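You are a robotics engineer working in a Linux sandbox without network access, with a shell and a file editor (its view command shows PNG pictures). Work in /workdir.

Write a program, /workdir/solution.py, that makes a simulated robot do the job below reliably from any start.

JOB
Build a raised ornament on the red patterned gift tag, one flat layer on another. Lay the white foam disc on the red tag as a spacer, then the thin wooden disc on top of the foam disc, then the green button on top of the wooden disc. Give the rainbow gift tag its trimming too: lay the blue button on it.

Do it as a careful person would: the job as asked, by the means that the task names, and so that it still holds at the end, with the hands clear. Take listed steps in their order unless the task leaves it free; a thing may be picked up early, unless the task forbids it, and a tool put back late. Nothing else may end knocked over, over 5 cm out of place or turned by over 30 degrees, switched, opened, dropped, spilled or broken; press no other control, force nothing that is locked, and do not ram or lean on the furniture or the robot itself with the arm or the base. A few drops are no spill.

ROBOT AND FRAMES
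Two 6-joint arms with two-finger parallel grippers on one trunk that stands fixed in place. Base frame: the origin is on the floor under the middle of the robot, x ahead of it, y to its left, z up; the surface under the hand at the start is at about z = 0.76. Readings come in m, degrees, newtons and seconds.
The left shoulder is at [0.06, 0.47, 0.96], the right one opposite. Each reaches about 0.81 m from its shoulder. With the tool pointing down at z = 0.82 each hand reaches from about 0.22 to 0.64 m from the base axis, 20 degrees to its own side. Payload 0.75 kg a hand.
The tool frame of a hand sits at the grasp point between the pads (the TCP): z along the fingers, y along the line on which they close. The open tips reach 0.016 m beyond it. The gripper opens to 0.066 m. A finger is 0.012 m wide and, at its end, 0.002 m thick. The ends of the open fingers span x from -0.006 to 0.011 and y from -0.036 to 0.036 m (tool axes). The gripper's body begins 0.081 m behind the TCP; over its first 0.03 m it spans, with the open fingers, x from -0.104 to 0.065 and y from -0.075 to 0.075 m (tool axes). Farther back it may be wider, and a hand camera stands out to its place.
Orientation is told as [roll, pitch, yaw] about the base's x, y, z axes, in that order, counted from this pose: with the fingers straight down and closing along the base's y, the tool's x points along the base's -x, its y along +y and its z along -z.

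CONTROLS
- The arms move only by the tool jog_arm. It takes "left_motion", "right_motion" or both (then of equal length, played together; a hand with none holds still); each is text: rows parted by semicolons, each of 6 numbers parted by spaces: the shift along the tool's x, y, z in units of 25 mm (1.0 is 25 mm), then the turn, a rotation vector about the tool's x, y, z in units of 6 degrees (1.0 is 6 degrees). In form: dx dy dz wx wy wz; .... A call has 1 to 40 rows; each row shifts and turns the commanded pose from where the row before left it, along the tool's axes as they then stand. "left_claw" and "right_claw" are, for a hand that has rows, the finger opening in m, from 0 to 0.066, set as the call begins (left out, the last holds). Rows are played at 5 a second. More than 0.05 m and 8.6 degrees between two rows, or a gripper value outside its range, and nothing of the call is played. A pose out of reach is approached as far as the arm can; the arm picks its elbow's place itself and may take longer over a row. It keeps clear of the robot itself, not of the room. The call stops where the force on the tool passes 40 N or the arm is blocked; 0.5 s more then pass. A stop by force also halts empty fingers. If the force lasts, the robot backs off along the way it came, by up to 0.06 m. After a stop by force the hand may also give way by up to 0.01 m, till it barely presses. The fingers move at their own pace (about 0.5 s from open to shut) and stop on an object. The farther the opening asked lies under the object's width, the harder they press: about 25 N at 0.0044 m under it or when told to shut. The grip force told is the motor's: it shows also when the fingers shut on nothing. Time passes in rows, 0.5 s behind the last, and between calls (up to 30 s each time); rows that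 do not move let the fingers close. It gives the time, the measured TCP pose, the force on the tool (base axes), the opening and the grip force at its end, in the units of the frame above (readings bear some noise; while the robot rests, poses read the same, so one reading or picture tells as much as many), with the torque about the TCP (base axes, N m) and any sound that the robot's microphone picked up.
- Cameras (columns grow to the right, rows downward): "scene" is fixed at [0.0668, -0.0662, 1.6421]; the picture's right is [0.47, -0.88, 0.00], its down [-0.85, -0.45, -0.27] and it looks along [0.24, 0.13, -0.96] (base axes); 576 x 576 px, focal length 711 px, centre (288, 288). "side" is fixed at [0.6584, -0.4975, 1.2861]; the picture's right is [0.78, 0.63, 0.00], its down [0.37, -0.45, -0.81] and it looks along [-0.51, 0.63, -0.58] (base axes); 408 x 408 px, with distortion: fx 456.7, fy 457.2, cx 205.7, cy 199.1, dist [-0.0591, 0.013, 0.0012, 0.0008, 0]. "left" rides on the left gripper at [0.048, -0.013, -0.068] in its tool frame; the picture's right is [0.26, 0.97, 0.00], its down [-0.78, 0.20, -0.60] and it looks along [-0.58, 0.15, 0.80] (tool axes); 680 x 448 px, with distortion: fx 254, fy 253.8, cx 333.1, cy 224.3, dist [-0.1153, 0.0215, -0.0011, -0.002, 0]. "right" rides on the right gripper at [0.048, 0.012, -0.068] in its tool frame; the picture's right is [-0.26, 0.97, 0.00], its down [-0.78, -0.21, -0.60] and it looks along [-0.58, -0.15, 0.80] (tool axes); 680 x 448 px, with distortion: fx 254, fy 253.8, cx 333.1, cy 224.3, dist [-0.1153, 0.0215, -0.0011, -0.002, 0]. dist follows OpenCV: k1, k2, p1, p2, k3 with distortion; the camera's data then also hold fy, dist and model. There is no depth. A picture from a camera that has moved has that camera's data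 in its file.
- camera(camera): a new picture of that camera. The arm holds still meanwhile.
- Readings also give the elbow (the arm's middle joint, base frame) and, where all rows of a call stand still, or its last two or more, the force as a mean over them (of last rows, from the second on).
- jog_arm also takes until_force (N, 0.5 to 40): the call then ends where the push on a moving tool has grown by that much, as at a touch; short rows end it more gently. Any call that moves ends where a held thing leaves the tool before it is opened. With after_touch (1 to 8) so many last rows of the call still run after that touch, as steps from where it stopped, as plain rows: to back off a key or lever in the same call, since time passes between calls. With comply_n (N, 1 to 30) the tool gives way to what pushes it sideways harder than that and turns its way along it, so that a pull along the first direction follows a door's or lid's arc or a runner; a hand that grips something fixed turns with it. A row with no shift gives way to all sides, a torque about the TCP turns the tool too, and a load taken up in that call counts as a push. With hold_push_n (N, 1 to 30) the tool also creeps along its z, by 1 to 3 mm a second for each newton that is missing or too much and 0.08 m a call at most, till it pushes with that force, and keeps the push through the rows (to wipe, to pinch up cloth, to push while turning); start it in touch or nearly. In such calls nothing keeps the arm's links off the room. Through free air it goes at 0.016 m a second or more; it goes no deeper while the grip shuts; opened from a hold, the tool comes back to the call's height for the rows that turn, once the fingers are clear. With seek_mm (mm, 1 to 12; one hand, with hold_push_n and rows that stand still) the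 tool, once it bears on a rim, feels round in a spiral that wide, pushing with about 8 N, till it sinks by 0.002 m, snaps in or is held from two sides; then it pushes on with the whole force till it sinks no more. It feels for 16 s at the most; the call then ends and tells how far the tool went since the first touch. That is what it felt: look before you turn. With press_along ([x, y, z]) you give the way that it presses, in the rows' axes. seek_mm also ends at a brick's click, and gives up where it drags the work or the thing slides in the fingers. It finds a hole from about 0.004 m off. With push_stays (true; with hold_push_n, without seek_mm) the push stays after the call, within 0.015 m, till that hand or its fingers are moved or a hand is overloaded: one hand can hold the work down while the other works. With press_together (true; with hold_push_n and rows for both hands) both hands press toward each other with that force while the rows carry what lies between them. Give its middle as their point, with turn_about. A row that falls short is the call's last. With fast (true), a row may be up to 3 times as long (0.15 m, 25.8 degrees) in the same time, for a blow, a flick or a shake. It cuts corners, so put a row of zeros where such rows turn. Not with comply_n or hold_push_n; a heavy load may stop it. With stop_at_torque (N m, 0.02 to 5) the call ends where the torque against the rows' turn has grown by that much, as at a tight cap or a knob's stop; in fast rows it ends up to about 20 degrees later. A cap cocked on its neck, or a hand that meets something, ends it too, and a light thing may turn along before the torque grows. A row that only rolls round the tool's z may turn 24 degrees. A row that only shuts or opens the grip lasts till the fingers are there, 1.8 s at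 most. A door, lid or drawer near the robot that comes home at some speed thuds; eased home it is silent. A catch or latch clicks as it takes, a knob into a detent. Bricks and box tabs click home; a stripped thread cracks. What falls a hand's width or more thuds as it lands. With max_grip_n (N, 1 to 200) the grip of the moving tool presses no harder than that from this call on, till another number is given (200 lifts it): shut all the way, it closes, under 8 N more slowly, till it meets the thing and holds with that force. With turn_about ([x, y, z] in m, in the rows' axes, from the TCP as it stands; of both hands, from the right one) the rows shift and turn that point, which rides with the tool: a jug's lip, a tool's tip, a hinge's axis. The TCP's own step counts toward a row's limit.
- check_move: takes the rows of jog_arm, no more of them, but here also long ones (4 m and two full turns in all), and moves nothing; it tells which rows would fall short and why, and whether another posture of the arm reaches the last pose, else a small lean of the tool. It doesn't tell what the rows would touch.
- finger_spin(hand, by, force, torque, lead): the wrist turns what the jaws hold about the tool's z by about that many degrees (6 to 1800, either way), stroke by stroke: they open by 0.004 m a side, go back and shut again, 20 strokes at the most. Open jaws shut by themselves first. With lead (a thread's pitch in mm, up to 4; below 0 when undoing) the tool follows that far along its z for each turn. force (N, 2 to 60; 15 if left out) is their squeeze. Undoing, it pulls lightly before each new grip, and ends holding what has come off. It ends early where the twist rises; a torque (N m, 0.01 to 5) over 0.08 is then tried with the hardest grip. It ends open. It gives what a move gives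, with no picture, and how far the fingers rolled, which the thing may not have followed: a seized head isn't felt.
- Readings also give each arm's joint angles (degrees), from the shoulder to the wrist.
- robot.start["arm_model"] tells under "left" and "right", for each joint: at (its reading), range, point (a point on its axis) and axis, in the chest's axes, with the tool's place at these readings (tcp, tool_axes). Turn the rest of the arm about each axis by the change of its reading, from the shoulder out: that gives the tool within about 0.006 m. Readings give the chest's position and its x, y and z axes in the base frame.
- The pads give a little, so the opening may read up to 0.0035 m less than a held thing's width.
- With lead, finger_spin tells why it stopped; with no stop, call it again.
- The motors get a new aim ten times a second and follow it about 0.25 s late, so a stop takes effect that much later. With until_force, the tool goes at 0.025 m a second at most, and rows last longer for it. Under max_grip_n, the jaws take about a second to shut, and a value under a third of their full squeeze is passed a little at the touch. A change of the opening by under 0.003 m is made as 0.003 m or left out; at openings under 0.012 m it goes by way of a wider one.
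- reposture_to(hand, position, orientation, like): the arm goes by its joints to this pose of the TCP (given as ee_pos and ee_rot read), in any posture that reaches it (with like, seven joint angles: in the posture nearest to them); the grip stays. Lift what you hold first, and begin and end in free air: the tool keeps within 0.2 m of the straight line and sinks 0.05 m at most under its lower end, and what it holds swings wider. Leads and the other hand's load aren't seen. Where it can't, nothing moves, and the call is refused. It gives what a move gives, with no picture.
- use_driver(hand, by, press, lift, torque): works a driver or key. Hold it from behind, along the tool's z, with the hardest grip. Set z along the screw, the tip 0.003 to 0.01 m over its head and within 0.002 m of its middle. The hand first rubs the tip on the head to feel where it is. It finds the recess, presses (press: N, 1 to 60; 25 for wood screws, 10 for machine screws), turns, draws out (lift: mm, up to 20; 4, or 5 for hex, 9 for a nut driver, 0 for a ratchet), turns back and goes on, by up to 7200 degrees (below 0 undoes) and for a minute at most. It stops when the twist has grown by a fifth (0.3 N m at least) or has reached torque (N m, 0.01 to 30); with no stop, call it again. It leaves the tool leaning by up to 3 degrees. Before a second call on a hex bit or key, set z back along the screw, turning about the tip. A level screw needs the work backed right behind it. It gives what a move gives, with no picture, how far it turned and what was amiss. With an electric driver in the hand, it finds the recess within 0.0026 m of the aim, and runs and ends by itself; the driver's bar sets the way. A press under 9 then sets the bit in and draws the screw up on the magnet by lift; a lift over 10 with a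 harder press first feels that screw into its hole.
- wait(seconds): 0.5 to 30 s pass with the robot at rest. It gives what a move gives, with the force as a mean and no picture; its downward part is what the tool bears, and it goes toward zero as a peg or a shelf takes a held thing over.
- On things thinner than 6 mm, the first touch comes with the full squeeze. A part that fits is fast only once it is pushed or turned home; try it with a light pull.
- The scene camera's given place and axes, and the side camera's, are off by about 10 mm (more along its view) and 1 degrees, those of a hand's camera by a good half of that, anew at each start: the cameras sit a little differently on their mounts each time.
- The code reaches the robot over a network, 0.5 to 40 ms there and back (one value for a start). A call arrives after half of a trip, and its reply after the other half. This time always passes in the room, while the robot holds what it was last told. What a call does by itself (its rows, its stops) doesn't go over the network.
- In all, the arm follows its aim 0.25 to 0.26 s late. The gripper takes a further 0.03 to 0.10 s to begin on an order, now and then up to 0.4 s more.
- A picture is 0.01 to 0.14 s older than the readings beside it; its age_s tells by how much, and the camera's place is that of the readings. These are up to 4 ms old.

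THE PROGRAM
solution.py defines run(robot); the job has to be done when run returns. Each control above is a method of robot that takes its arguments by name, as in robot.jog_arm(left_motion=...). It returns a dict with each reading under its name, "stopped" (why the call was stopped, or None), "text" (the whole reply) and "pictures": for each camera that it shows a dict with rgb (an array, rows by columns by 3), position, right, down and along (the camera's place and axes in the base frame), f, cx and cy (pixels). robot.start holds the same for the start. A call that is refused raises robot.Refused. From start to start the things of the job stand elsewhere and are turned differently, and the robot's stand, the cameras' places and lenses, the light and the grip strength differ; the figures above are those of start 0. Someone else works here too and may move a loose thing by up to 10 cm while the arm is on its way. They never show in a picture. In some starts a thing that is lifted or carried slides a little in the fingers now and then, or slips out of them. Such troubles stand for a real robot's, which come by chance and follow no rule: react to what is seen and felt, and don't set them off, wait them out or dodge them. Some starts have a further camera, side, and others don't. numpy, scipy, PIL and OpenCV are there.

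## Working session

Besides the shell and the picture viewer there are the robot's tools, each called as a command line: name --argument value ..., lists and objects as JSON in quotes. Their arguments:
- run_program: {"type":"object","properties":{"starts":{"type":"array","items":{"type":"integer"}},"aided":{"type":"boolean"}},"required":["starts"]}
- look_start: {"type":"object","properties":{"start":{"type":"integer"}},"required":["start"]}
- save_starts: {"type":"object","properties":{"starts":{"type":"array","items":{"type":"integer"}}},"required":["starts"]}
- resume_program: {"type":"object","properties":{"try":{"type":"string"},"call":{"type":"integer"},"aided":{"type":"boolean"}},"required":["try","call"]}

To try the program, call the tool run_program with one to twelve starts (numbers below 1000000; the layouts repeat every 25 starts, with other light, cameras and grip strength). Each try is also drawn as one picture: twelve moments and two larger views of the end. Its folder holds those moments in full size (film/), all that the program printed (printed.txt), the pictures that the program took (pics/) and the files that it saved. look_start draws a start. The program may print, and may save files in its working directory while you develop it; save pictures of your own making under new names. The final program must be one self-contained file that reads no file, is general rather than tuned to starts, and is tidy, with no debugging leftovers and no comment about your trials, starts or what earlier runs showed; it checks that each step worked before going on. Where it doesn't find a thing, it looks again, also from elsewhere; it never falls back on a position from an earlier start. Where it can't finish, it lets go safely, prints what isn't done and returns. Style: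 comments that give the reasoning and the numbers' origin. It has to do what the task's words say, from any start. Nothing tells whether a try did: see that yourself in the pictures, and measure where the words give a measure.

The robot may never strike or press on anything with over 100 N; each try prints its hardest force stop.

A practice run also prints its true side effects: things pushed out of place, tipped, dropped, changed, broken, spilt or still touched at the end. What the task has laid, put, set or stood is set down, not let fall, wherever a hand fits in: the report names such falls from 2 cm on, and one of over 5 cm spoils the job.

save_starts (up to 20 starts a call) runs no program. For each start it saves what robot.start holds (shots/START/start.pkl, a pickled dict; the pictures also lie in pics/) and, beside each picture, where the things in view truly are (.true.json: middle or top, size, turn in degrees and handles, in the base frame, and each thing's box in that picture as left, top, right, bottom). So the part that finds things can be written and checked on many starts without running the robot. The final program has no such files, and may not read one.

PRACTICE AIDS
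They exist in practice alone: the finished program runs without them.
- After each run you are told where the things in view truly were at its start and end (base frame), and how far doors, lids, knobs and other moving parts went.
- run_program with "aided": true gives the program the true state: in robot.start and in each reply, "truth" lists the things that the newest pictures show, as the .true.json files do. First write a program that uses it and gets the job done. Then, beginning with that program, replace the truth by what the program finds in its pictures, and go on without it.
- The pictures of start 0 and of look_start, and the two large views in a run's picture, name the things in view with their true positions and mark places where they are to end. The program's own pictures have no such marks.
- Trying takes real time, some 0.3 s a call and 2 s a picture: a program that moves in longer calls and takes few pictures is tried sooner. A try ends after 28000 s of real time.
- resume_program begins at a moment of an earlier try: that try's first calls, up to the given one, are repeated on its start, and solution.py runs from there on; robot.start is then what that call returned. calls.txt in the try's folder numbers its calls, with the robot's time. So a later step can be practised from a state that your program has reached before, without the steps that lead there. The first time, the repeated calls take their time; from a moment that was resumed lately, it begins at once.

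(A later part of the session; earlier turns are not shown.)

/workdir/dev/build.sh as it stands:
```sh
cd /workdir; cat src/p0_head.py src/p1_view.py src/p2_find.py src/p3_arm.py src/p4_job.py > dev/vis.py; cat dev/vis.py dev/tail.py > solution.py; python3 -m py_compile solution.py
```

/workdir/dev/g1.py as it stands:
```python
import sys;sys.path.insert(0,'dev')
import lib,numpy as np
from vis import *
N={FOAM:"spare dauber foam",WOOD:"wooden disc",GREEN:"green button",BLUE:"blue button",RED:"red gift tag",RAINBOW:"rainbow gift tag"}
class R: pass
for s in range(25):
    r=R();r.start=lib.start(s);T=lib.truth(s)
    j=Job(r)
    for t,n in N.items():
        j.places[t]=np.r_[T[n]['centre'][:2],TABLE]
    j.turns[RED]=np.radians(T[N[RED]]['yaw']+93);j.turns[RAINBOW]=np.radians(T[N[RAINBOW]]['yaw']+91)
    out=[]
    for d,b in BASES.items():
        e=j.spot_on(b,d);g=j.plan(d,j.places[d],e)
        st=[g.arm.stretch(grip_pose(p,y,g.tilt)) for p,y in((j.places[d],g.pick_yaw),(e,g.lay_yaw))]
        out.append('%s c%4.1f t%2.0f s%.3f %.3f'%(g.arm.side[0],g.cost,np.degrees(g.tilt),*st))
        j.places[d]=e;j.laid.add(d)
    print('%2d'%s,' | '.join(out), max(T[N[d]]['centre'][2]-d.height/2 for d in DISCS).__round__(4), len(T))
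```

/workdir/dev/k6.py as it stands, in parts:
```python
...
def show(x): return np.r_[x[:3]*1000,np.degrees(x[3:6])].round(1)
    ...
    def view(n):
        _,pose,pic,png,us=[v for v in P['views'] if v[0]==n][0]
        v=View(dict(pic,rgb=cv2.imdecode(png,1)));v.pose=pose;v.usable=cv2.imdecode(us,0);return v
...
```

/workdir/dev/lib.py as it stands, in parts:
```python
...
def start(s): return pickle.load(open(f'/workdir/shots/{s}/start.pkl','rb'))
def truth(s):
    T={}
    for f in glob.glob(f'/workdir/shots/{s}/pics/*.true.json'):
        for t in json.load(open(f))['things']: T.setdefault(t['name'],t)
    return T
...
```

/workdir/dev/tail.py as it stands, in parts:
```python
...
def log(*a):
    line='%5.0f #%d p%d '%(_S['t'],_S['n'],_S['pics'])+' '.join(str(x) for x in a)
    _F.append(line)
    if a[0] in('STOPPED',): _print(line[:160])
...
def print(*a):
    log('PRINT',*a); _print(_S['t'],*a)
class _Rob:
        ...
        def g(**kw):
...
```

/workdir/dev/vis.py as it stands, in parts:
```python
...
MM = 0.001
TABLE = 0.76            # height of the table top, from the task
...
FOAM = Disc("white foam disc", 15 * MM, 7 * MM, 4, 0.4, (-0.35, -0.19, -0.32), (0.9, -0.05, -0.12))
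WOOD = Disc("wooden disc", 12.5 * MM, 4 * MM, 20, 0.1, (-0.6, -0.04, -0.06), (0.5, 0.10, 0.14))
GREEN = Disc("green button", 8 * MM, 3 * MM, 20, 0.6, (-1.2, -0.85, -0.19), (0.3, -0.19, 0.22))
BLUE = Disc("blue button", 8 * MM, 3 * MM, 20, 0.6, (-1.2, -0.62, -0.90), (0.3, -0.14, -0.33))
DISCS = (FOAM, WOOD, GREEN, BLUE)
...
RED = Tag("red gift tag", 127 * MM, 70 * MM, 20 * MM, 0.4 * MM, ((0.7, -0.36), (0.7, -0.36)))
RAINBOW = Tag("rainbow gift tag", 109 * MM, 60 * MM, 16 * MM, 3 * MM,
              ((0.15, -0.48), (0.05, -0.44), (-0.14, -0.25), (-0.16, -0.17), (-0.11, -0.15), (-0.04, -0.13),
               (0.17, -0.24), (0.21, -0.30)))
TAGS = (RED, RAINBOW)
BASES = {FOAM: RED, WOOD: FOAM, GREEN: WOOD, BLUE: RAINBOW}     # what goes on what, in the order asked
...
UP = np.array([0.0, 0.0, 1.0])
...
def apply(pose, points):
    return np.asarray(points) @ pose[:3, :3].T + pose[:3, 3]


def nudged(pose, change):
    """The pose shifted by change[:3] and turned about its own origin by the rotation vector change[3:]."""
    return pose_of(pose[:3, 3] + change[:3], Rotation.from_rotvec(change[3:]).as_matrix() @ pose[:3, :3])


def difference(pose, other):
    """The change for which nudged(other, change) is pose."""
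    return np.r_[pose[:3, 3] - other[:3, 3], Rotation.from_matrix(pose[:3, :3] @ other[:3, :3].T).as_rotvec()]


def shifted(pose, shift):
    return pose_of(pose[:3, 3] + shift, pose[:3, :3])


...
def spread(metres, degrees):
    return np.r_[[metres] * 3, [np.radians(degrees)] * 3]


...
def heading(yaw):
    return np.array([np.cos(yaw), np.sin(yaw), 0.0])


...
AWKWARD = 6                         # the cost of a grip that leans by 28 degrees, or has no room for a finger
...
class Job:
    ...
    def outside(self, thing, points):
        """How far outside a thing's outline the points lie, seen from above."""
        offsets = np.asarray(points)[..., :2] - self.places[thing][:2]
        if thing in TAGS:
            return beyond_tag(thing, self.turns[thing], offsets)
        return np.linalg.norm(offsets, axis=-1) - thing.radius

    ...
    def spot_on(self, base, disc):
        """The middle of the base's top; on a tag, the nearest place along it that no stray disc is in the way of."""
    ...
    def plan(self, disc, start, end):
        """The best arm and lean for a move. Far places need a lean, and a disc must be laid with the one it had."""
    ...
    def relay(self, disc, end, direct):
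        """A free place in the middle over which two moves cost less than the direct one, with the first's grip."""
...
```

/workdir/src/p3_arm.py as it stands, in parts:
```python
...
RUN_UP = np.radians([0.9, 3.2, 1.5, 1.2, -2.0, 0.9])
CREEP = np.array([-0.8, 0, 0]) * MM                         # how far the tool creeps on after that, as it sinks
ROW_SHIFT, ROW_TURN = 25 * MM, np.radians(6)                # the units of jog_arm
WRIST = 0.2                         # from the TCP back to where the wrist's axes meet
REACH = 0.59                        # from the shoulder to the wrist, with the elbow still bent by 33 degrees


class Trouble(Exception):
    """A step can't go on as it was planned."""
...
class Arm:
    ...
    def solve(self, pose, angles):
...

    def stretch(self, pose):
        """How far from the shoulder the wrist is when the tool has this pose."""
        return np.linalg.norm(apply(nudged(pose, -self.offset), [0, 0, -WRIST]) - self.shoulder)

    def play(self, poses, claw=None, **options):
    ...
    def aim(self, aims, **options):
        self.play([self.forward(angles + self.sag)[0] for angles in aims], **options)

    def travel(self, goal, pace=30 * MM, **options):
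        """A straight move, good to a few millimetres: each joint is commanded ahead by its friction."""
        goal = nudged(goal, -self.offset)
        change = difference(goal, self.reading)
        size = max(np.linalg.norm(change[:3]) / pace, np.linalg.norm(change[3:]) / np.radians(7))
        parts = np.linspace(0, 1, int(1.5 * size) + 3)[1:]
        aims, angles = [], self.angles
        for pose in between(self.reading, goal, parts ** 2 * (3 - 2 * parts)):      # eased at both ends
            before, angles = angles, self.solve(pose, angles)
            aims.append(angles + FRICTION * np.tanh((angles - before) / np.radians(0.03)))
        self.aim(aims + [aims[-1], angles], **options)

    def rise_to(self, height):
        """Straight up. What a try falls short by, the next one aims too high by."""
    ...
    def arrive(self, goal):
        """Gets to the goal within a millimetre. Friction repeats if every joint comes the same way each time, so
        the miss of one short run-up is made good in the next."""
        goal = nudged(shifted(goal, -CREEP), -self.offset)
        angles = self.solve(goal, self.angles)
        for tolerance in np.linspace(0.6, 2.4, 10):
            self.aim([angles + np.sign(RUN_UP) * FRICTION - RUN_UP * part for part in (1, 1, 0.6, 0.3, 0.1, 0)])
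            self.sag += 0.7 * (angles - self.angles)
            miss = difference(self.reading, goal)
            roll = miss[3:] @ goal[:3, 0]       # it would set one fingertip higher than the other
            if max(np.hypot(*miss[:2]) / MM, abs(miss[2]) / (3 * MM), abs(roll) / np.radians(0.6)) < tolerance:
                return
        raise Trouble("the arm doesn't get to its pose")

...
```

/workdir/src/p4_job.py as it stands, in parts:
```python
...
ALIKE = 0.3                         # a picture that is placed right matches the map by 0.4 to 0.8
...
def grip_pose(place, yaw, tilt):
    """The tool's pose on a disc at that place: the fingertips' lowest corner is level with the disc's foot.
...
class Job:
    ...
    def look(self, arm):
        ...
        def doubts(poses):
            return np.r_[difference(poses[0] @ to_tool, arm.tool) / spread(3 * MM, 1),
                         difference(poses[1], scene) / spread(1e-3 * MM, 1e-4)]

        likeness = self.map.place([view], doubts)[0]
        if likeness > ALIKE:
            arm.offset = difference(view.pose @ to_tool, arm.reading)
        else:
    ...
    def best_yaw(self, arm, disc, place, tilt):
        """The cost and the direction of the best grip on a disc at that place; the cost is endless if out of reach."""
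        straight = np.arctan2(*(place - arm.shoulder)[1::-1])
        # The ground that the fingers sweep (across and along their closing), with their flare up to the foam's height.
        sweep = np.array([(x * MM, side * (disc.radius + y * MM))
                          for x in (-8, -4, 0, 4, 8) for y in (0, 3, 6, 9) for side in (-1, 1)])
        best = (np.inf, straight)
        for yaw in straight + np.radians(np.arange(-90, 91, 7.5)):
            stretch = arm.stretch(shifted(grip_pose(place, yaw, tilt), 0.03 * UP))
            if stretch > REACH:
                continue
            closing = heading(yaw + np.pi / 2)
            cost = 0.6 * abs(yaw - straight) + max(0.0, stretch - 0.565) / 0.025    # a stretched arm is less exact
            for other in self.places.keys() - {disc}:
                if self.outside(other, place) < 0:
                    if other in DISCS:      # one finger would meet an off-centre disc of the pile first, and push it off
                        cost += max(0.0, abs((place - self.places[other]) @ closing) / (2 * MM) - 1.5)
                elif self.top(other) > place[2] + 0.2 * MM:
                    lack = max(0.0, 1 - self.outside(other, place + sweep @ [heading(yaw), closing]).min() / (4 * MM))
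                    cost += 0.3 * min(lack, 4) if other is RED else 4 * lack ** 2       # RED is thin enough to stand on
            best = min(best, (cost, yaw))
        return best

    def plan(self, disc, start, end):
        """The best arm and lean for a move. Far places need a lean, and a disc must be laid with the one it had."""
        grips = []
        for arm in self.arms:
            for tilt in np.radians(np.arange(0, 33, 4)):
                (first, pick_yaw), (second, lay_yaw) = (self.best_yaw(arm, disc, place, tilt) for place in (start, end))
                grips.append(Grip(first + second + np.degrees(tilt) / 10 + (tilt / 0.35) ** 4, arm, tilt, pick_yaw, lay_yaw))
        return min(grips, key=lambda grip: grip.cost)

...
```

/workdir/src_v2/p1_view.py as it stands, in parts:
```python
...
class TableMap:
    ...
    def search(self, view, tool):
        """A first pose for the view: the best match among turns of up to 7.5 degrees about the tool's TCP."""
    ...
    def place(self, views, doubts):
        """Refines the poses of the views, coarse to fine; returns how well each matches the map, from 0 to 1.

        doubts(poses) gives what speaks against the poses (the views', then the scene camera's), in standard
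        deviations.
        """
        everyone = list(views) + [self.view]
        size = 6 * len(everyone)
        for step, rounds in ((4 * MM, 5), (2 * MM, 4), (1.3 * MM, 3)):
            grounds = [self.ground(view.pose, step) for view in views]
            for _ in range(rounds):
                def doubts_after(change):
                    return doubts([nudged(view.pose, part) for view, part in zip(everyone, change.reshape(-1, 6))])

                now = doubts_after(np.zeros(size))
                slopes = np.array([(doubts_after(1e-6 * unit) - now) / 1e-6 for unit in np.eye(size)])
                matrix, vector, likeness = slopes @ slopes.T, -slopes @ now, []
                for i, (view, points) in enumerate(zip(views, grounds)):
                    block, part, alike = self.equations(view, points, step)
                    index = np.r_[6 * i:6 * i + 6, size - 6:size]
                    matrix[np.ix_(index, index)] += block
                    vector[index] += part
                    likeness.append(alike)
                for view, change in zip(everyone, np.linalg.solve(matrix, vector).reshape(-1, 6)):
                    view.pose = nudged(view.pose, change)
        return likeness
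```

```bash
cd /workdir; python3 - <<'E'
def sub(path,a,b):
    s=open(path).read(); assert s.count(a)==1,(path,a,s.count(a)); open(path,'w').write(s.replace(a,b))
sub('src/p1_view.py','((4 * MM, 5), (2 * MM, 4), (1.3 * MM, 3))','((4 * MM, 8), (2 * MM, 5), (1.3 * MM, 3))')
sub('src/p4_job.py','''            return np.r_[difference(poses[0] @ to_tool, arm.tool) / spread(3 * MM, 1),
                         difference(poses[1], scene) / spread(1e-3 * MM, 1e-4)]

        likeness = self.map.place([view], doubts)[0]
        if likeness > ALIKE:
''','''            return np.r_[difference(poses[0] @ to_tool, arm.tool) / spread(6 * MM, 2),
                         difference(poses[1], scene) / spread(1e-3 * MM, 1e-4)]

        likeness = self.map.place([view], doubts)[0]
        if likeness < ALIKE + 0.1:          # the offset may have changed by too much for small corrections
            first, view.pose = (likeness, view.pose), expected
            self.map.search(view, arm.tool)
            likeness, view.pose = max(first, (self.map.place([view], doubts)[0], view.pose), key=lambda fit: fit[0])
            log('searched', round(first[0], 2))
        if likeness > ALIKE:
''')
sub('src/p3_arm.py','''REACH = 0.59                        # from the shoulder to the wrist, with the elbow still bent by 33 degrees
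''','''LIMB = 0.3075                       # the length of the upper arm, and of the forearm
REACH = 0.59                        # from the shoulder to the wrist, with the elbow still bent by 33 degrees
LEAST_BEND = np.radians(20)         # with the wrist straighter, its two rolling joints swing wide on a small move
''')
sub('src/p3_arm.py','''    def stretch(self, pose):
        """How far from the shoulder the wrist is when the tool has this pose."""
        return np.linalg.norm(apply(nudged(pose, -self.offset), [0, 0, -WRIST]) - self.shoulder)
''','''    def posture(self, pose):
        """How far from the shoulder the wrist is when the tool has this pose, and by what angle it is bent."""
        pose = nudged(pose, -self.offset)
        line = apply(pose, [0, 0, -WRIST]) - self.shoulder
        stretch = np.linalg.norm(line)
        dip = np.arccos(min(stretch / (2 * LIMB), 1)) - np.arcsin(line[2] / stretch)    # the elbow points up
        forearm = np.cos(dip) * heading(np.arctan2(line[1], line[0])) - np.sin(dip) * UP
        return stretch, np.arccos(np.clip(forearm @ pose[:3, 2], -1, 1))
''')
sub('src/p3_arm.py','''        self.aim(aims + [aims[-1], angles], **options)
''','''        self.aim(aims + [aims[-1], angles], **options)
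        self.check_near(goal)
''')
sub('src/p3_arm.py','''    def travel(self, goal''','''    def check_near(self, goal):
        """Friction and sag explain a miss of up to some 15 mm and 3 degrees; beyond twice that, something is wrong."""
        log('near', show(difference(self.reading, goal)), np.degrees(self.sag).round(1))
        if (abs(difference(self.reading, goal)) > spread(30 * MM, 6)).any():
            self.sag = np.zeros(6)
            raise Trouble(f"the {self.side} arm is far off its pose")

    def travel(self, goal''')
sub('src/p3_arm.py','''            self.sag += 0.7 * (angles - self.angles)
''','''            self.check_near(goal)
            self.sag = np.clip(self.sag + 0.7 * (angles - self.angles), -MOST_SAG, MOST_SAG)
''')
sub('src/p3_arm.py','''        raise Trouble("the arm doesn't get to its pose")''','''        raise Trouble(f"the {self.side} arm doesn't settle at its pose")''')
sub('src/p3_arm.py','''CREEP = np''','''MOST_SAG = np.radians(2.5)                                  # a centimetre at the tool is about 1 degree at a joint
CREEP = np''')
sub('src/p4_job.py','''            stretch = arm.stretch(shifted(grip_pose(place, yaw, tilt), 0.03 * UP))
            if stretch > REACH:
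''','''            stretch, bend = arm.posture(shifted(grip_pose(place, yaw, tilt), 0.03 * UP))
            if stretch > REACH or bend < LEAST_BEND:
''')
sub('src/p4_job.py','np.arange(0, 33, 4)','np.arange(0, 29, 4)')
s=open('dev/g1.py').read().replace("st=[g.arm.stretch(grip_pose(p,y,g.tilt)) for","st=[x for ").replace("for  p,y in((j.places[d],g.pick_yaw),(e,g.lay_yaw))]","for p,y in((j.places[d],g.pick_yaw),(e,g.lay_yaw)) for x in (np.degrees(g.arm.posture(grip_pose(p,y,g.tilt))[1]),np.degrees(g.arm.solve(grip_pose(p,y,g.tilt),g.arm.zero)[4]))]").replace("s%.3f %.3f","b%2.0f/%2.0f %2.0f/%2.0f")
open('dev/g1.py','w').write(s)
E
sh dev/build.sh; python3 dev/g1.py; python3 - <<'E'
import sys;sys.path.insert(0,'/workdir/dev')
import lib,numpy as np
m=lib.start(0)['arm_model']['left'];p=np.array(m['point']);print(p,np.linalg.norm(p[3]-p[1]),np.linalg.norm(p[5]-p[3]))
E
```

```text
 0 l c 1.3 t 8 b53/54 63/65 | l c 1.3 t 8 b49/50 63/66 | r c 0.0 t 0 b55/55 52/53 | l c 0.0 t 0 b64/65 43/43 0.76 16
 1 r c 0.0 t 0 b49/50 64/66 | l c 1.5 t12 b53/55 57/59 | r c 0.0 t 0 b48/48 66/67 | l c 0.0 t 0 b54/55 43/44 0.76 16
 2 r c 1.0 t 8 b48/49 61/63 | l c 1.2 t 8 b62/65 53/54 | r c 1.0 t 8 b48/49 62/64 | l c 0.0 t 0 b65/67 42/42 0.76 16
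 3 r c 0.0 t 0 b55/56 56/57 | r c 0.0 t 0 b62/63 57/58 | r c 0.0 t 0 b45/45 57/58 | l c 0.0 t 0 b66/68 54/54 0.76 16
 4 r c 1.7 t12 b58/60 32/32 | r c 0.0 t 0 b59/60 51/51 | r c 0.0 t 0 b65/66 51/52 | l c 0.0 t 0 b64/65 56/56 0.76 12
 5 r c 0.0 t 0 b61/63 53/54 | l c 3.4 t20 b35/35 50/53 | r c 0.0 t 0 b41/41 55/55 | l c 0.0 t 0 b50/50 43/43 0.76 16
 6 r c 0.0 t 0 b67/69 47/48 | r c 0.0 t 0 b50/50 48/49 | r c 0.0 t 0 b45/45 49/49 | l c 0.1 t 0 b69/71 54/54 0.76 16
 7 r c 0.0 t 0 b58/59 47/47 | r c 0.0 t 0 b61/63 48/48 | r c 0.2 t 0 b53/54 49/49 | r c 1.3 t 8 b54/56 63/65 0.76 16
 8 r c 0.5 t 4 b65/66 56/57 | r c 1.7 t12 b58/60 44/45 | r c 0.0 t 0 b62/63 64/65 | l c 0.0 t 0 b56/57 48/48 0.76 13
 9 r c 0.7 t 4 b66/68 45/45 | l c 1.3 t 8 b63/65 60/61 | r c 0.0 t 0 b58/59 52/53 | l c 0.0 t 0 b52/53 47/48 0.76 16
10 r c 1.2 t 8 b62/64 43/43 | r c 0.0 t 0 b65/66 56/57 | r c 0.0 t 0 b50/50 56/57 | l c 0.0 t 0 b47/48 55/56 0.76 15
11 r c 0.4 t 4 b63/65 44/45 | r c 0.4 t 4 b64/66 45/46 | r c 0.0 t 0 b46/46 52/52 | l c 0.5 t 4 b65/67 48/49 0.76 14
12 r c 0.0 t 0 b61/63 59/60 | r c 1.5 t12 b57/59 41/41 | r c 0.0 t 0 b48/48 60/61 | l c 0.0 t 0 b60/61 61/62 0.76 16
13 r c 0.3 t 0 b64/65 70/72 | l c 2.0 t12 b47/48 60/62 | r c 0.3 t 0 b67/69 71/73 | l c 0.0 t 0 b65/66 61/62 0.76 8
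14 r c 0.1 t 0 b63/64 68/70 | r c 2.1 t12 b60/63 48/49 | r c 0.1 t 0 b51/52 70/72 | l c 0.4 t 4 b63/65 46/46 0.76 12
15 r c 0.1 t 0 b54/55 67/68 | l c 0.8 t 8 b58/60 60/62 | r c 0.0 t 0 b52/52 68/70 | l c 0.2 t 0 b51/51 56/57 0.76 11
16 r c 0.0 t 0 b57/58 61/63 | l c 0.5 t 4 b65/67 50/51 | r c 0.0 t 0 b52/52 63/64 | l c 0.0 t 0 b49/50 51/52 0.76 16
17 r c 0.2 t 0 b69/71 50/50 | r c 0.0 t 0 b54/54 51/51 | r c 0.0 t 0 b45/45 51/52 | l c 0.0 t 0 b63/64 54/55 0.76 12
18 r c 0.0 t 0 b67/69 47/47 | r c 0.0 t 0 b63/64 48/48 | r c 0.0 t 0 b65/67 49/49 | l c 0.0 t 0 b68/70 50/51 0.76 13
19 r c 0.0 t 0 b57/58 65/66 | r c 0.0 t 0 b65/67 65/67 | l c 1.6 t12 b58/60 44/45 | l c 0.2 t 0 b69/71 55/55 0.76 10
20 l c 2.5 t16 b45/46 55/57 | l c 2.5 t16 b33/34 55/58 | r c 0.0 t 0 b61/62 53/54 | l c 0.0 t 0 b49/50 46/46 0.76 16
21 r c 0.0 t 0 b65/66 68/70 | l c 0.0 t 0 b61/62 57/58 | r c 0.1 t 0 b61/62 69/71 | l c 0.0 t 0 b44/44 49/50 0.76 16
22 r c 0.0 t 0 b60/61 67/69 | l c 2.3 t16 b50/52 54/56 | r c 1.0 t 8 b61/63 55/56 | l c 0.0 t 0 b60/61 47/47 0.76 11
23 r c 0.2 t 0 b69/71 52/52 | r c 0.2 t 0 b69/71 53/53 | r c 0.0 t 0 b56/57 53/54 | l c 0.0 t 0 b55/56 51/51 0.76 9
24 r c 0.0 t 0 b64/66 53/54 | r c 0.3 t 0 b69/72 54/54 | r c 0.5 t 0 b60/61 54/55 | l c 0.0 t 0 b55/56 43/43 0.76 16
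[[ 0.06    0.47   -0.048 ]
 [ 0.06    0.47    0.    ]
 [ 0.06    0.47    0.    ]
 [ 0.1499  0.3904  0.2813]
 [ 0.2976  0.2594  0.2495]
 [ 0.3715  0.1939  0.2336]
 [ 0.3705  0.1945  0.1288]] 0.3058559464846155 0.299990166505504
```

```bash
cd /workdir; sed -i 's/^LIMB = 0.3075                       # the length of the upper arm, and of the forearm/LIMB = 0.303                        # the length of the upper arm, and of the forearm, in arm_model/; s/with the elbow still bent by 33 degrees/with the elbow still bent by 26 degrees/' src/p3_arm.py; sh dev/build.sh; cat > dev/g2.py <<'E'
import sys,time;sys.path.insert(0,'dev')
import lib,numpy as np
from vis import *
N={FOAM:"spare dauber foam",WOOD:"wooden disc",GREEN:"green button",BLUE:"blue button",RED:"red gift tag",RAINBOW:"rainbow gift tag"}
class R: pass
rng=np.random.default_rng(0);n=0;kinds={}
for s in range(25):
  r=R();r.start=lib.start(s);T=lib.truth(s)
  for m in N:
    j=Job(r)
    for t,nm in N.items(): j.places[t]=np.r_[T[nm]['centre'][:2],TABLE]
    j.turns[RED]=np.radians(T[N[RED]]['yaw']+93);j.turns[RAINBOW]=np.radians(T[N[RAINBOW]]['yaw']+91)
    p0=j.places[m]
    for _ in range(200):
        p=p0+heading(rng.uniform(0,6.3))*rng.uniform(0.06,0.1);j.places[m]=p
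        if p[0]<0.25: continue
        if m in DISCS and min(j.outside(o,p) for o in N if o is not m)>m.radius+0.008: break
        if m in TAGS and min(j.outside(m,j.places[o])-getattr(o,'radius',0.04) for o in N if o is not m)>0.008: break
    for d,b in BASES.items():
        e=j.spot_on(b,d);t0=time.process_time();g=j.plan(d,j.places[d],e);k='direct'
        if g.cost>AWKWARD:
            spot,g2=j.relay(d,e,g);k='relay' if spot is not e else 'awkward' if g.cost<np.inf else 'none'
            print(s,m.name,p.round(2)[:2],d.name,k,round(g.cost,1),'->',round(g2.cost,1),'tilt',round(np.degrees(g2.tilt)),spot.round(2)[:2],'%.1fs'%(time.process_time()-t0))
        kinds[k]=kinds.get(k,0)+1
        j.places[d]=e;j.laid.add(d)
print(kinds)
E
python3 dev/g2.py
```

```text
13 red gift tag [ 0.46 -0.07] wooden disc relay 7.2 -> 0.1 tilt 0 [0.3 0. ] 0.9s
22 wooden disc [0.6  0.04] wooden disc none inf -> inf tilt 0 [ 0.42 -0.04] 0.8s
{'direct': 598, 'relay': 1, 'none': 1}
```

```bash
cd /workdir; sh dev/build.sh; cat dev/faults.py >> solution.py; python3 -m py_compile solution.py && echo ok
```

```text
ok
```

run_program --starts '[0,1,30,37,29]' --aided true

```text
start 0: the program ran to its end; ended at 522 s after 272 calls; force stops 0; side effects: none; picture: runs/017_start0/film.png
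truly, at the start (base frame, m): spare dauber foam middle [0.439, 0.065, 0.763], turned 106.0 degrees; red gift tag middle [0.298, -0.08, 0.76], turned -168.0 degrees; wooden disc middle [0.374, 0.045, 0.762], turned 102.0 degrees; green button middle [0.443, -0.172, 0.761], turned 140.0 degrees; blue button middle [0.458, 0.105, 0.761], turned 61.0 degrees; rainbow gift tag middle [0.324, 0.184, 0.761], turned -41.0 degrees; gem picker pen middle [0.561, -0.26, 0.765], turned 83.0 degrees; tweezer leg middle [0.571, -0.313, 0.764], turned to -0.0 degrees (shut 0.0, open 5.0); steel tweezers middle [0.562, -0.318, 0.764], turned 177.0 degrees; glue cap middle [0.665, -0.24, 0.77], turned -90.0 degrees; craft mat middle [0.665, 0.0, 0.761], turned -90.0 degrees; gold glitter word middle [0.72, -0.15, 0.763], turned -90.0 degrees; green blank tag middle [0.555, 0.462, 0.76], turned -96.0 degrees; craft glue bottle middle [0.724, -0.03, 0.774], turned -90.0 degrees; white blank tag middle [0.705, 0.268, 0.76], turned -87.0 degrees; gold gem box lid middle [0.673, -0.375, 0.776], turned to -0.0 degrees (shut 0.0, open 150.0)
truly, at the end (base frame, m): spare dauber foam middle [0.299, -0.071, 0.764], turned 68.0 degrees; red gift tag middle [0.293, -0.08, 0.76], turned -168.0 degrees; wooden disc middle [0.3, -0.07, 0.769], turned 89.0 degrees; green button middle [0.3, -0.07, 0.773], turned 134.0 degrees; blue button middle [0.325, 0.182, 0.764], turned 57.0 degrees; rainbow gift tag middle [0.324, 0.184, 0.761], turned -41.0 degrees; green blank tag middle [0.555, 0.462, 0.76], turned -96.0 degrees; steel tweezers middle [0.562, -0.318, 0.764], turned 177.0 degrees; blue blank tag middle [0.56, 0.538, 0.76], turned -85.0 degrees; gem picker pen middle [0.561, -0.26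, 0.765], turned 83.0 degrees; gold gem box lid middle [0.673, -0.375, 0.776], turned to -0.0 degrees (shut 0.0, open 150.0); gold gem box middle [0.675, -0.375, 0.768], turned -104.0 degrees; embossing folder lid middle [0.589, -0.704, 0.798], turned to -0.0 degrees (shut 0.0, open 115.0); pink ink pad lid middle [0.685, 0.51, 0.774], turned -86.0 degrees; pink ink pad middle [0.685, 0.51, 0.767], turned -86.0 degrees; press bed middle [0.59, -0.705, 0.791], slid to 0.0 (shut 0.0, open 0.21)
truly, parts that move: tweezer leg turns from 0 (shut) to 5 (open) degrees: -0 at the start, -0 to -0 on the way, -0 at the end; gold gem box lid turns from 0 (shut) to 150 (open) degrees: -0 at the start, -0 to -0 on the way, -0 at the end; heat tool switch slides from 0 (shut) to 10 (open) mm: -0 at the start, -0 to -0 on the way, -0 at the end; embossing folder lid turns from 0 (shut) to 115 (open) degrees: -0 at the start, -0 to -0 on the way, -0 at the end; press bed slides from 0 (shut) to 210 (open) mm: 0 at the start, 0 to 0 on the way, 0 at the end; silver gem box lid turns from 0 (shut) to 150 (open) degrees: -0 at the start, -0 to -0 on the way, -0 at the end
131.1 A move failed: the wooden disc isn't where it was seen.
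168.9 A move failed: the wooden disc isn't where it was seen.
213.2 A move failed: the wooden disc has moved.
255.9 A move failed: the wooden disc has moved.
294.5 A move failed: the wooden disc isn't where it was seen.
344.2 A move failed: the wooden disc isn't found.
  416 #196 p62 STOPPED stopped in row 3 (right hand): the held thing left the tool; the commanded pose is now the measured one
416.3 A move failed: stopped in row 3 (right hand): the held thing left the tool; the commanded pose is now the measured one.
cpu 100 s

start 1: the program ran to its end; ended at 290 s after 187 calls; force stops 0; side effects: none; picture: runs/017_start1/film.png
truly, at the start (base frame, m): spare dauber foam middle [0.347, -0.129, 0.763], turned 45.0 degrees; red gift tag middle [0.388, -0.039, 0.76], turned -75.0 degrees; wooden disc middle [0.454, 0.029, 0.762], turned -105.0 degrees; green button middle [0.374, -0.167, 0.761], turned -53.0 degrees; blue button middle [0.408, 0.135, 0.761], turned 120.0 degrees; rainbow gift tag middle [0.307, 0.16, 0.761], turned -170.0 degrees; gem picker pen middle [0.561, -0.31, 0.765], turned 83.0 degrees; tweezer leg middle [0.571, -0.363, 0.764], turned to -0.0 degrees (shut 0.0, open 5.0); craft mat middle [0.665, -0.05, 0.761], turned -90.0 degrees; glue cap middle [0.665, -0.29, 0.77], turned -90.0 degrees; craft glue bottle middle [0.724, -0.08, 0.774], turned -90.0 degrees; gold glitter word middle [0.72, -0.2, 0.763], turned -90.0 degrees; gold gem box lid middle [0.673, -0.425, 0.776], turned to -0.0 degrees (shut 0.0, open 150.0); triangular gem tray middle [0.735, -0.343, 0.764], turned -78.0 degrees; green blank tag middle [0.555, 0.412, 0.76], turned -96.0 degrees; gold gem box middle [0.675, -0.425, 0.768],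 turned -104.0 degrees
truly, at the end (base frame, m): spare dauber foam middle [0.392, -0.037, 0.764], turned 75.0 degrees; red gift tag middle [0.388, -0.04, 0.76], turned -75.0 degrees; wooden disc middle [0.391, -0.035, 0.769], turned -113.0 degrees; green button middle [0.391, -0.036, 0.773], turned -55.0 degrees; blue button middle [0.311, 0.155, 0.764], turned 165.0 degrees; rainbow gift tag middle [0.306, 0.162, 0.761], turned -170.0 degrees; green blank tag middle [0.555, 0.412, 0.76], turned -96.0 degrees; blue blank tag middle [0.56, 0.488, 0.76], turned -85.0 degrees; steel tweezers middle [0.562, -0.368, 0.764], turned 177.0 degrees; tweezer leg middle [0.571, -0.363, 0.764], turned to -0.0 degrees (shut 0.0, open 5.0); gem picker pen middle [0.561, -0.31, 0.765], turned 83.0 degrees; gold gem box lid middle [0.673, -0.425, 0.776], turned to -0.0 degrees (shut 0.0, open 150.0); embossing heat tool middle [0.559, 0.687, 0.787], turned -82.0 degrees; gold gem box middle [0.675, -0.425, 0.768], turned -104.0 degrees; pink ink pad lid middle [0.685, 0.46, 0.774], turned -86.0 degrees; pink ink pad middle [0.685, 0.46, 0.767], turned -86.0 degrees
truly, parts that move: tweezer leg turns from 0 (shut) to 5 (open) degrees: -0 at the start, -0 to -0 on the way, -0 at the end; gold gem box lid turns from 0 (shut) to 150 (open) degrees: -0 at the start, -0 to -0 on the way, -0 at the end; heat tool switch slides from 0 (shut) to 10 (open) mm: -0 at the start, -0 to -0 on the way, -0 at the end; embossing folder lid turns from 0 (shut) to 115 (open) degrees: -0 at the start, -0 to -0 on the way, -0 at the end; press bed slides from 0 (shut) to 210 (open) mm: 0 at the start, 0 to 0 on the way, 0 at the end
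174.4 A move failed: the green button isn't in the fingers.
cpu 53 s

start 30: the program ran to its end; ended at 251 s after 161 calls; force stops 0; side effects: none; picture: runs/017_start30/film.png
truly, at the start (base frame, m): spare dauber foam middle [0.449, -0.116, 0.763], turned -129.0 degrees; red gift tag middle [0.356, -0.099, 0.76], turned -152.0 degrees; wooden disc middle [0.437, 0.051, 0.762], turned 156.0 degrees; green button middle [0.342, -0.212, 0.761], turned 50.0 degrees; blue button middle [0.42, 0.201, 0.761], turned -9.0 degrees; rainbow gift tag middle [0.31, 0.173, 0.761], turned -48.0 degrees; gem picker pen middle [0.562, -0.309, 0.765], turned 83.0 degrees; tweezer leg middle [0.571, -0.363, 0.764], turned to -0.0 degrees (shut 0.0, open 5.0); craft mat middle [0.665, -0.05, 0.761], turned -90.0 degrees; glue cap middle [0.665, -0.29, 0.77], turned -90.0 degrees; craft glue bottle middle [0.724, -0.08, 0.774], turned -90.0 degrees; green blank tag middle [0.555, 0.412, 0.76], turned -96.0 degrees; gold glitter word middle [0.72, -0.2, 0.763], turned -90.0 degrees; white blank tag middle [0.705, 0.218, 0.76], turned -87.0 degrees; cream blank tag middle [0.7, 0.292, 0.76], turned -94.0 degrees; clear mounting tape middle [0.726, 0.149, 0.765], turned -90.0 degrees
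truly, at the end (base frame, m): spare dauber foam middle [0.359, -0.098, 0.764], turned -120.0 degrees; red gift tag middle [0.358, -0.099, 0.76], turned -152.0 degrees; wooden disc middle [0.359, -0.098, 0.769], turned 152.0 degrees; green button middle [0.359, -0.099, 0.773], turned 59.0 degrees; blue button middle [0.312, 0.175, 0.764], turned -22.0 degrees; rainbow gift tag middle [0.31, 0.173, 0.761], turned -48.0 degrees; green blank tag middle [0.555, 0.412, 0.76], turned -96.0 degrees; steel tweezers middle [0.562, -0.367, 0.764], turned 177.0 degrees; tweezer leg middle [0.571, -0.363, 0.764], turned to -0.0 degrees (shut 0.0, open 5.0); gem picker pen middle [0.562, -0.309, 0.765], turned 83.0 degrees; gold gem box lid middle [0.673, -0.425, 0.776], turned to -0.0 degrees (shut 0.0, open 150.0); gold gem box middle [0.675, -0.425, 0.768], turned -104.0 degrees; glue cap middle [0.665, -0.29, 0.77], turned -90.0 degrees; brown blank tag middle [0.708, 0.368, 0.76], turned -88.0 degrees; cream blank tag middle [0.7, 0.292, 0.76], turned -94.0 degrees; triangular gem tray middle [0.735, -0.343, 0.764], turned -78.0 degrees
truly, parts that move: tweezer leg turns from 0 (shut) to 5 (open) degrees: -0 at the start, -0 to -0 on the way, -0 at the end; gold gem box lid turns from 0 (shut) to 150 (open) degrees: -0 at the start, -0 to -0 on the way, -0 at the end; silver gem box lid turns from 0 (shut) to 150 (open) degrees: -0 at the start, -0 to -0 on the way, -0 at the end
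cpu 42 s

start 37: the program ran to its end; ended at 296 s after 183 calls; force stops 0; side effects: none; picture: runs/017_start37/film.png
truly, at the start (base frame, m): spare dauber foam middle [0.448, -0.114, 0.763], turned 86.0 degrees; red gift tag middle [0.255, 0.001, 0.76], turned -159.0 degrees; wooden disc middle [0.455, -0.01, 0.762], turned 30.0 degrees; green button middle [0.35, -0.147, 0.761], turned -113.0 degrees; blue button middle [0.35, 0.041, 0.761], turned -14.0 degrees; rainbow gift tag middle [0.434, 0.11, 0.761], turned 138.0 degrees; gem picker pen middle [0.562, -0.259, 0.765], turned 83.0 degrees; tweezer leg middle [0.571, -0.313, 0.764], turned to -0.0 degrees (shut 0.0, open 5.0); steel tweezers middle [0.562, -0.317, 0.764], turned 177.0 degrees; glue cap middle [0.665, -0.24, 0.77], turned -90.0 degrees; craft mat middle [0.665, 0.0, 0.761], turned -90.0 degrees; gold glitter word middle [0.72, -0.15, 0.763], turned -90.0 degrees; craft glue bottle middle [0.724, -0.03, 0.774], turned -90.0 degrees; gold gem box lid middle [0.673, -0.375, 0.776], turned to -0.0 degrees (shut 0.0, open 150.0); gold gem box middle [0.675, -0.375, 0.768], turned -104.0 degrees; triangular gem tray middle [0.735, -0.293, 0.764], turned -78.0 degrees
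truly, at the end (base frame, m): spare dauber foam middle [0.258, 0.0, 0.764], turned 105.0 degrees; red gift tag middle [0.255, 0.001, 0.76], turned -159.0 degrees; wooden disc middle [0.26, -0.001, 0.769], turned 52.0 degrees; green button middle [0.262, -0.003, 0.773], turned -73.0 degrees; blue button middle [0.434, 0.111, 0.764], turned -1.0 degrees; rainbow gift tag middle [0.435, 0.11, 0.761], turned 138.0 degrees; steel tweezers middle [0.562, -0.317, 0.764], turned 177.0 degrees; tweezer leg middle [0.571, -0.313, 0.764], turned to -0.0 degrees (shut 0.0, open 5.0); gem picker pen middle [0.562, -0.259, 0.765], turned 83.0 degrees; gold gem box lid middle [0.673, -0.375, 0.776], turned to -0.0 degrees (shut 0.0, open 150.0); gold gem box middle [0.675, -0.375, 0.768], turned -104.0 degrees; embossing folder lid middle [0.589, -0.704, 0.798], turned to -0.0 degrees (shut 0.0, open 115.0); press bed middle [0.59, -0.705, 0.791], slid to 0.0 (shut 0.0, open 0.21); silver gem box lid middle [0.743, -0.378, 0.776], turned to -0.0 degrees (shut 0.0, open 150.0); silver gem box middle [0.745, -0.378, 0.768], turned -84.0 degrees; triangular gem tray middle [0.735, -0.293, 0.764], turned -78.0 degrees
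truly, parts that move: tweezer leg turns from 0 (shut) to 5 (open) degrees: -0 at the start, -0 to -0 on the way, -0 at the end; gold gem box lid turns from 0 (shut) to 150 (open) degrees: -0 at the start, -0 to -0 on the way, -0 at the end; embossing folder lid turns from 0 (shut) to 115 (open) degrees: -0 at the start, -0 to -0 on the way, -0 at the end; press bed slides from 0 (shut) to 210 (open) mm: 0 at the start, 0 to 0 on the way, 0 at the end; silver gem box lid turns from 0 (shut) to 150 (open) degrees: -0 at the start, -0 to -0 on the way, -0 at the end
  188 #109 p22 STOPPED stopped in row 15 (right hand): the held thing left the tool; the commanded pose is now the measured one
187.7 A move failed: stopped in row 15 (right hand): the held thing left the tool; the commanded pose is now the measured one.
cpu 45 s

start 29: the program ran to its end; ended at 257 s after 174 calls; force stops 0; side effects: none; picture: runs/017_start29/film.png
truly, at the start (base frame, m): spare dauber foam middle [0.489, -0.035, 0.763], turned -12.0 degrees; red gift tag middle [0.392, -0.167, 0.76], turned 122.0 degrees; wooden disc middle [0.398, -0.088, 0.762], turned -96.0 degrees; green button middle [0.511, -0.166, 0.761], turned -34.0 degrees; blue button middle [0.422, 0.072, 0.761], turned -61.0 degrees; rainbow gift tag middle [0.344, 0.072, 0.761], turned 37.0 degrees; gem picker pen middle [0.611, -0.36, 0.765], turned 83.0 degrees; tweezer leg middle [0.621, -0.413, 0.764], turned to -0.0 degrees (shut 0.0, open 5.0); steel tweezers middle [0.612, -0.418, 0.764], turned 177.0 degrees; green blank tag middle [0.605, 0.362, 0.76], turned -96.0 degrees
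truly, at the end (base frame, m): spare dauber foam middle [0.393, -0.169, 0.764], turned -13.0 degrees; red gift tag middle [0.392, -0.167, 0.76], turned 122.0 degrees; wooden disc middle [0.392, -0.17, 0.769], turned -102.0 degrees; green button middle [0.393, -0.171, 0.773], turned -27.0 degrees; blue button middle [0.344, 0.073, 0.764], turned -68.0 degrees; rainbow gift tag middle [0.344, 0.072, 0.761], turned 37.0 degrees; steel tweezers middle [0.612, -0.418, 0.764], turned 177.0 degrees; gem picker pen middle [0.611, -0.36, 0.765], turned 83.0 degrees; tweezer leg middle [0.621, -0.413, 0.764], turned to -0.0 degrees (shut 0.0, open 5.0); gold gem box lid middle [0.723, -0.475, 0.776], turned to -0.0 degrees (shut 0.0, open 150.0); glue cap middle [0.715, -0.34, 0.77], turned -90.0 degrees; gold gem box middle [0.725, -0.475, 0.768], turned -104.0 degrees
truly, parts that move: tweezer leg turns from 0 (shut) to 5 (open) degrees: -0 at the start, -0 to -0 on the way, -0 at the end; gold gem box lid turns from 0 (shut) to 150 (open) degrees: -0 at the start, -0 to -0 on the way, -0 at the end
cpu 43 s
```

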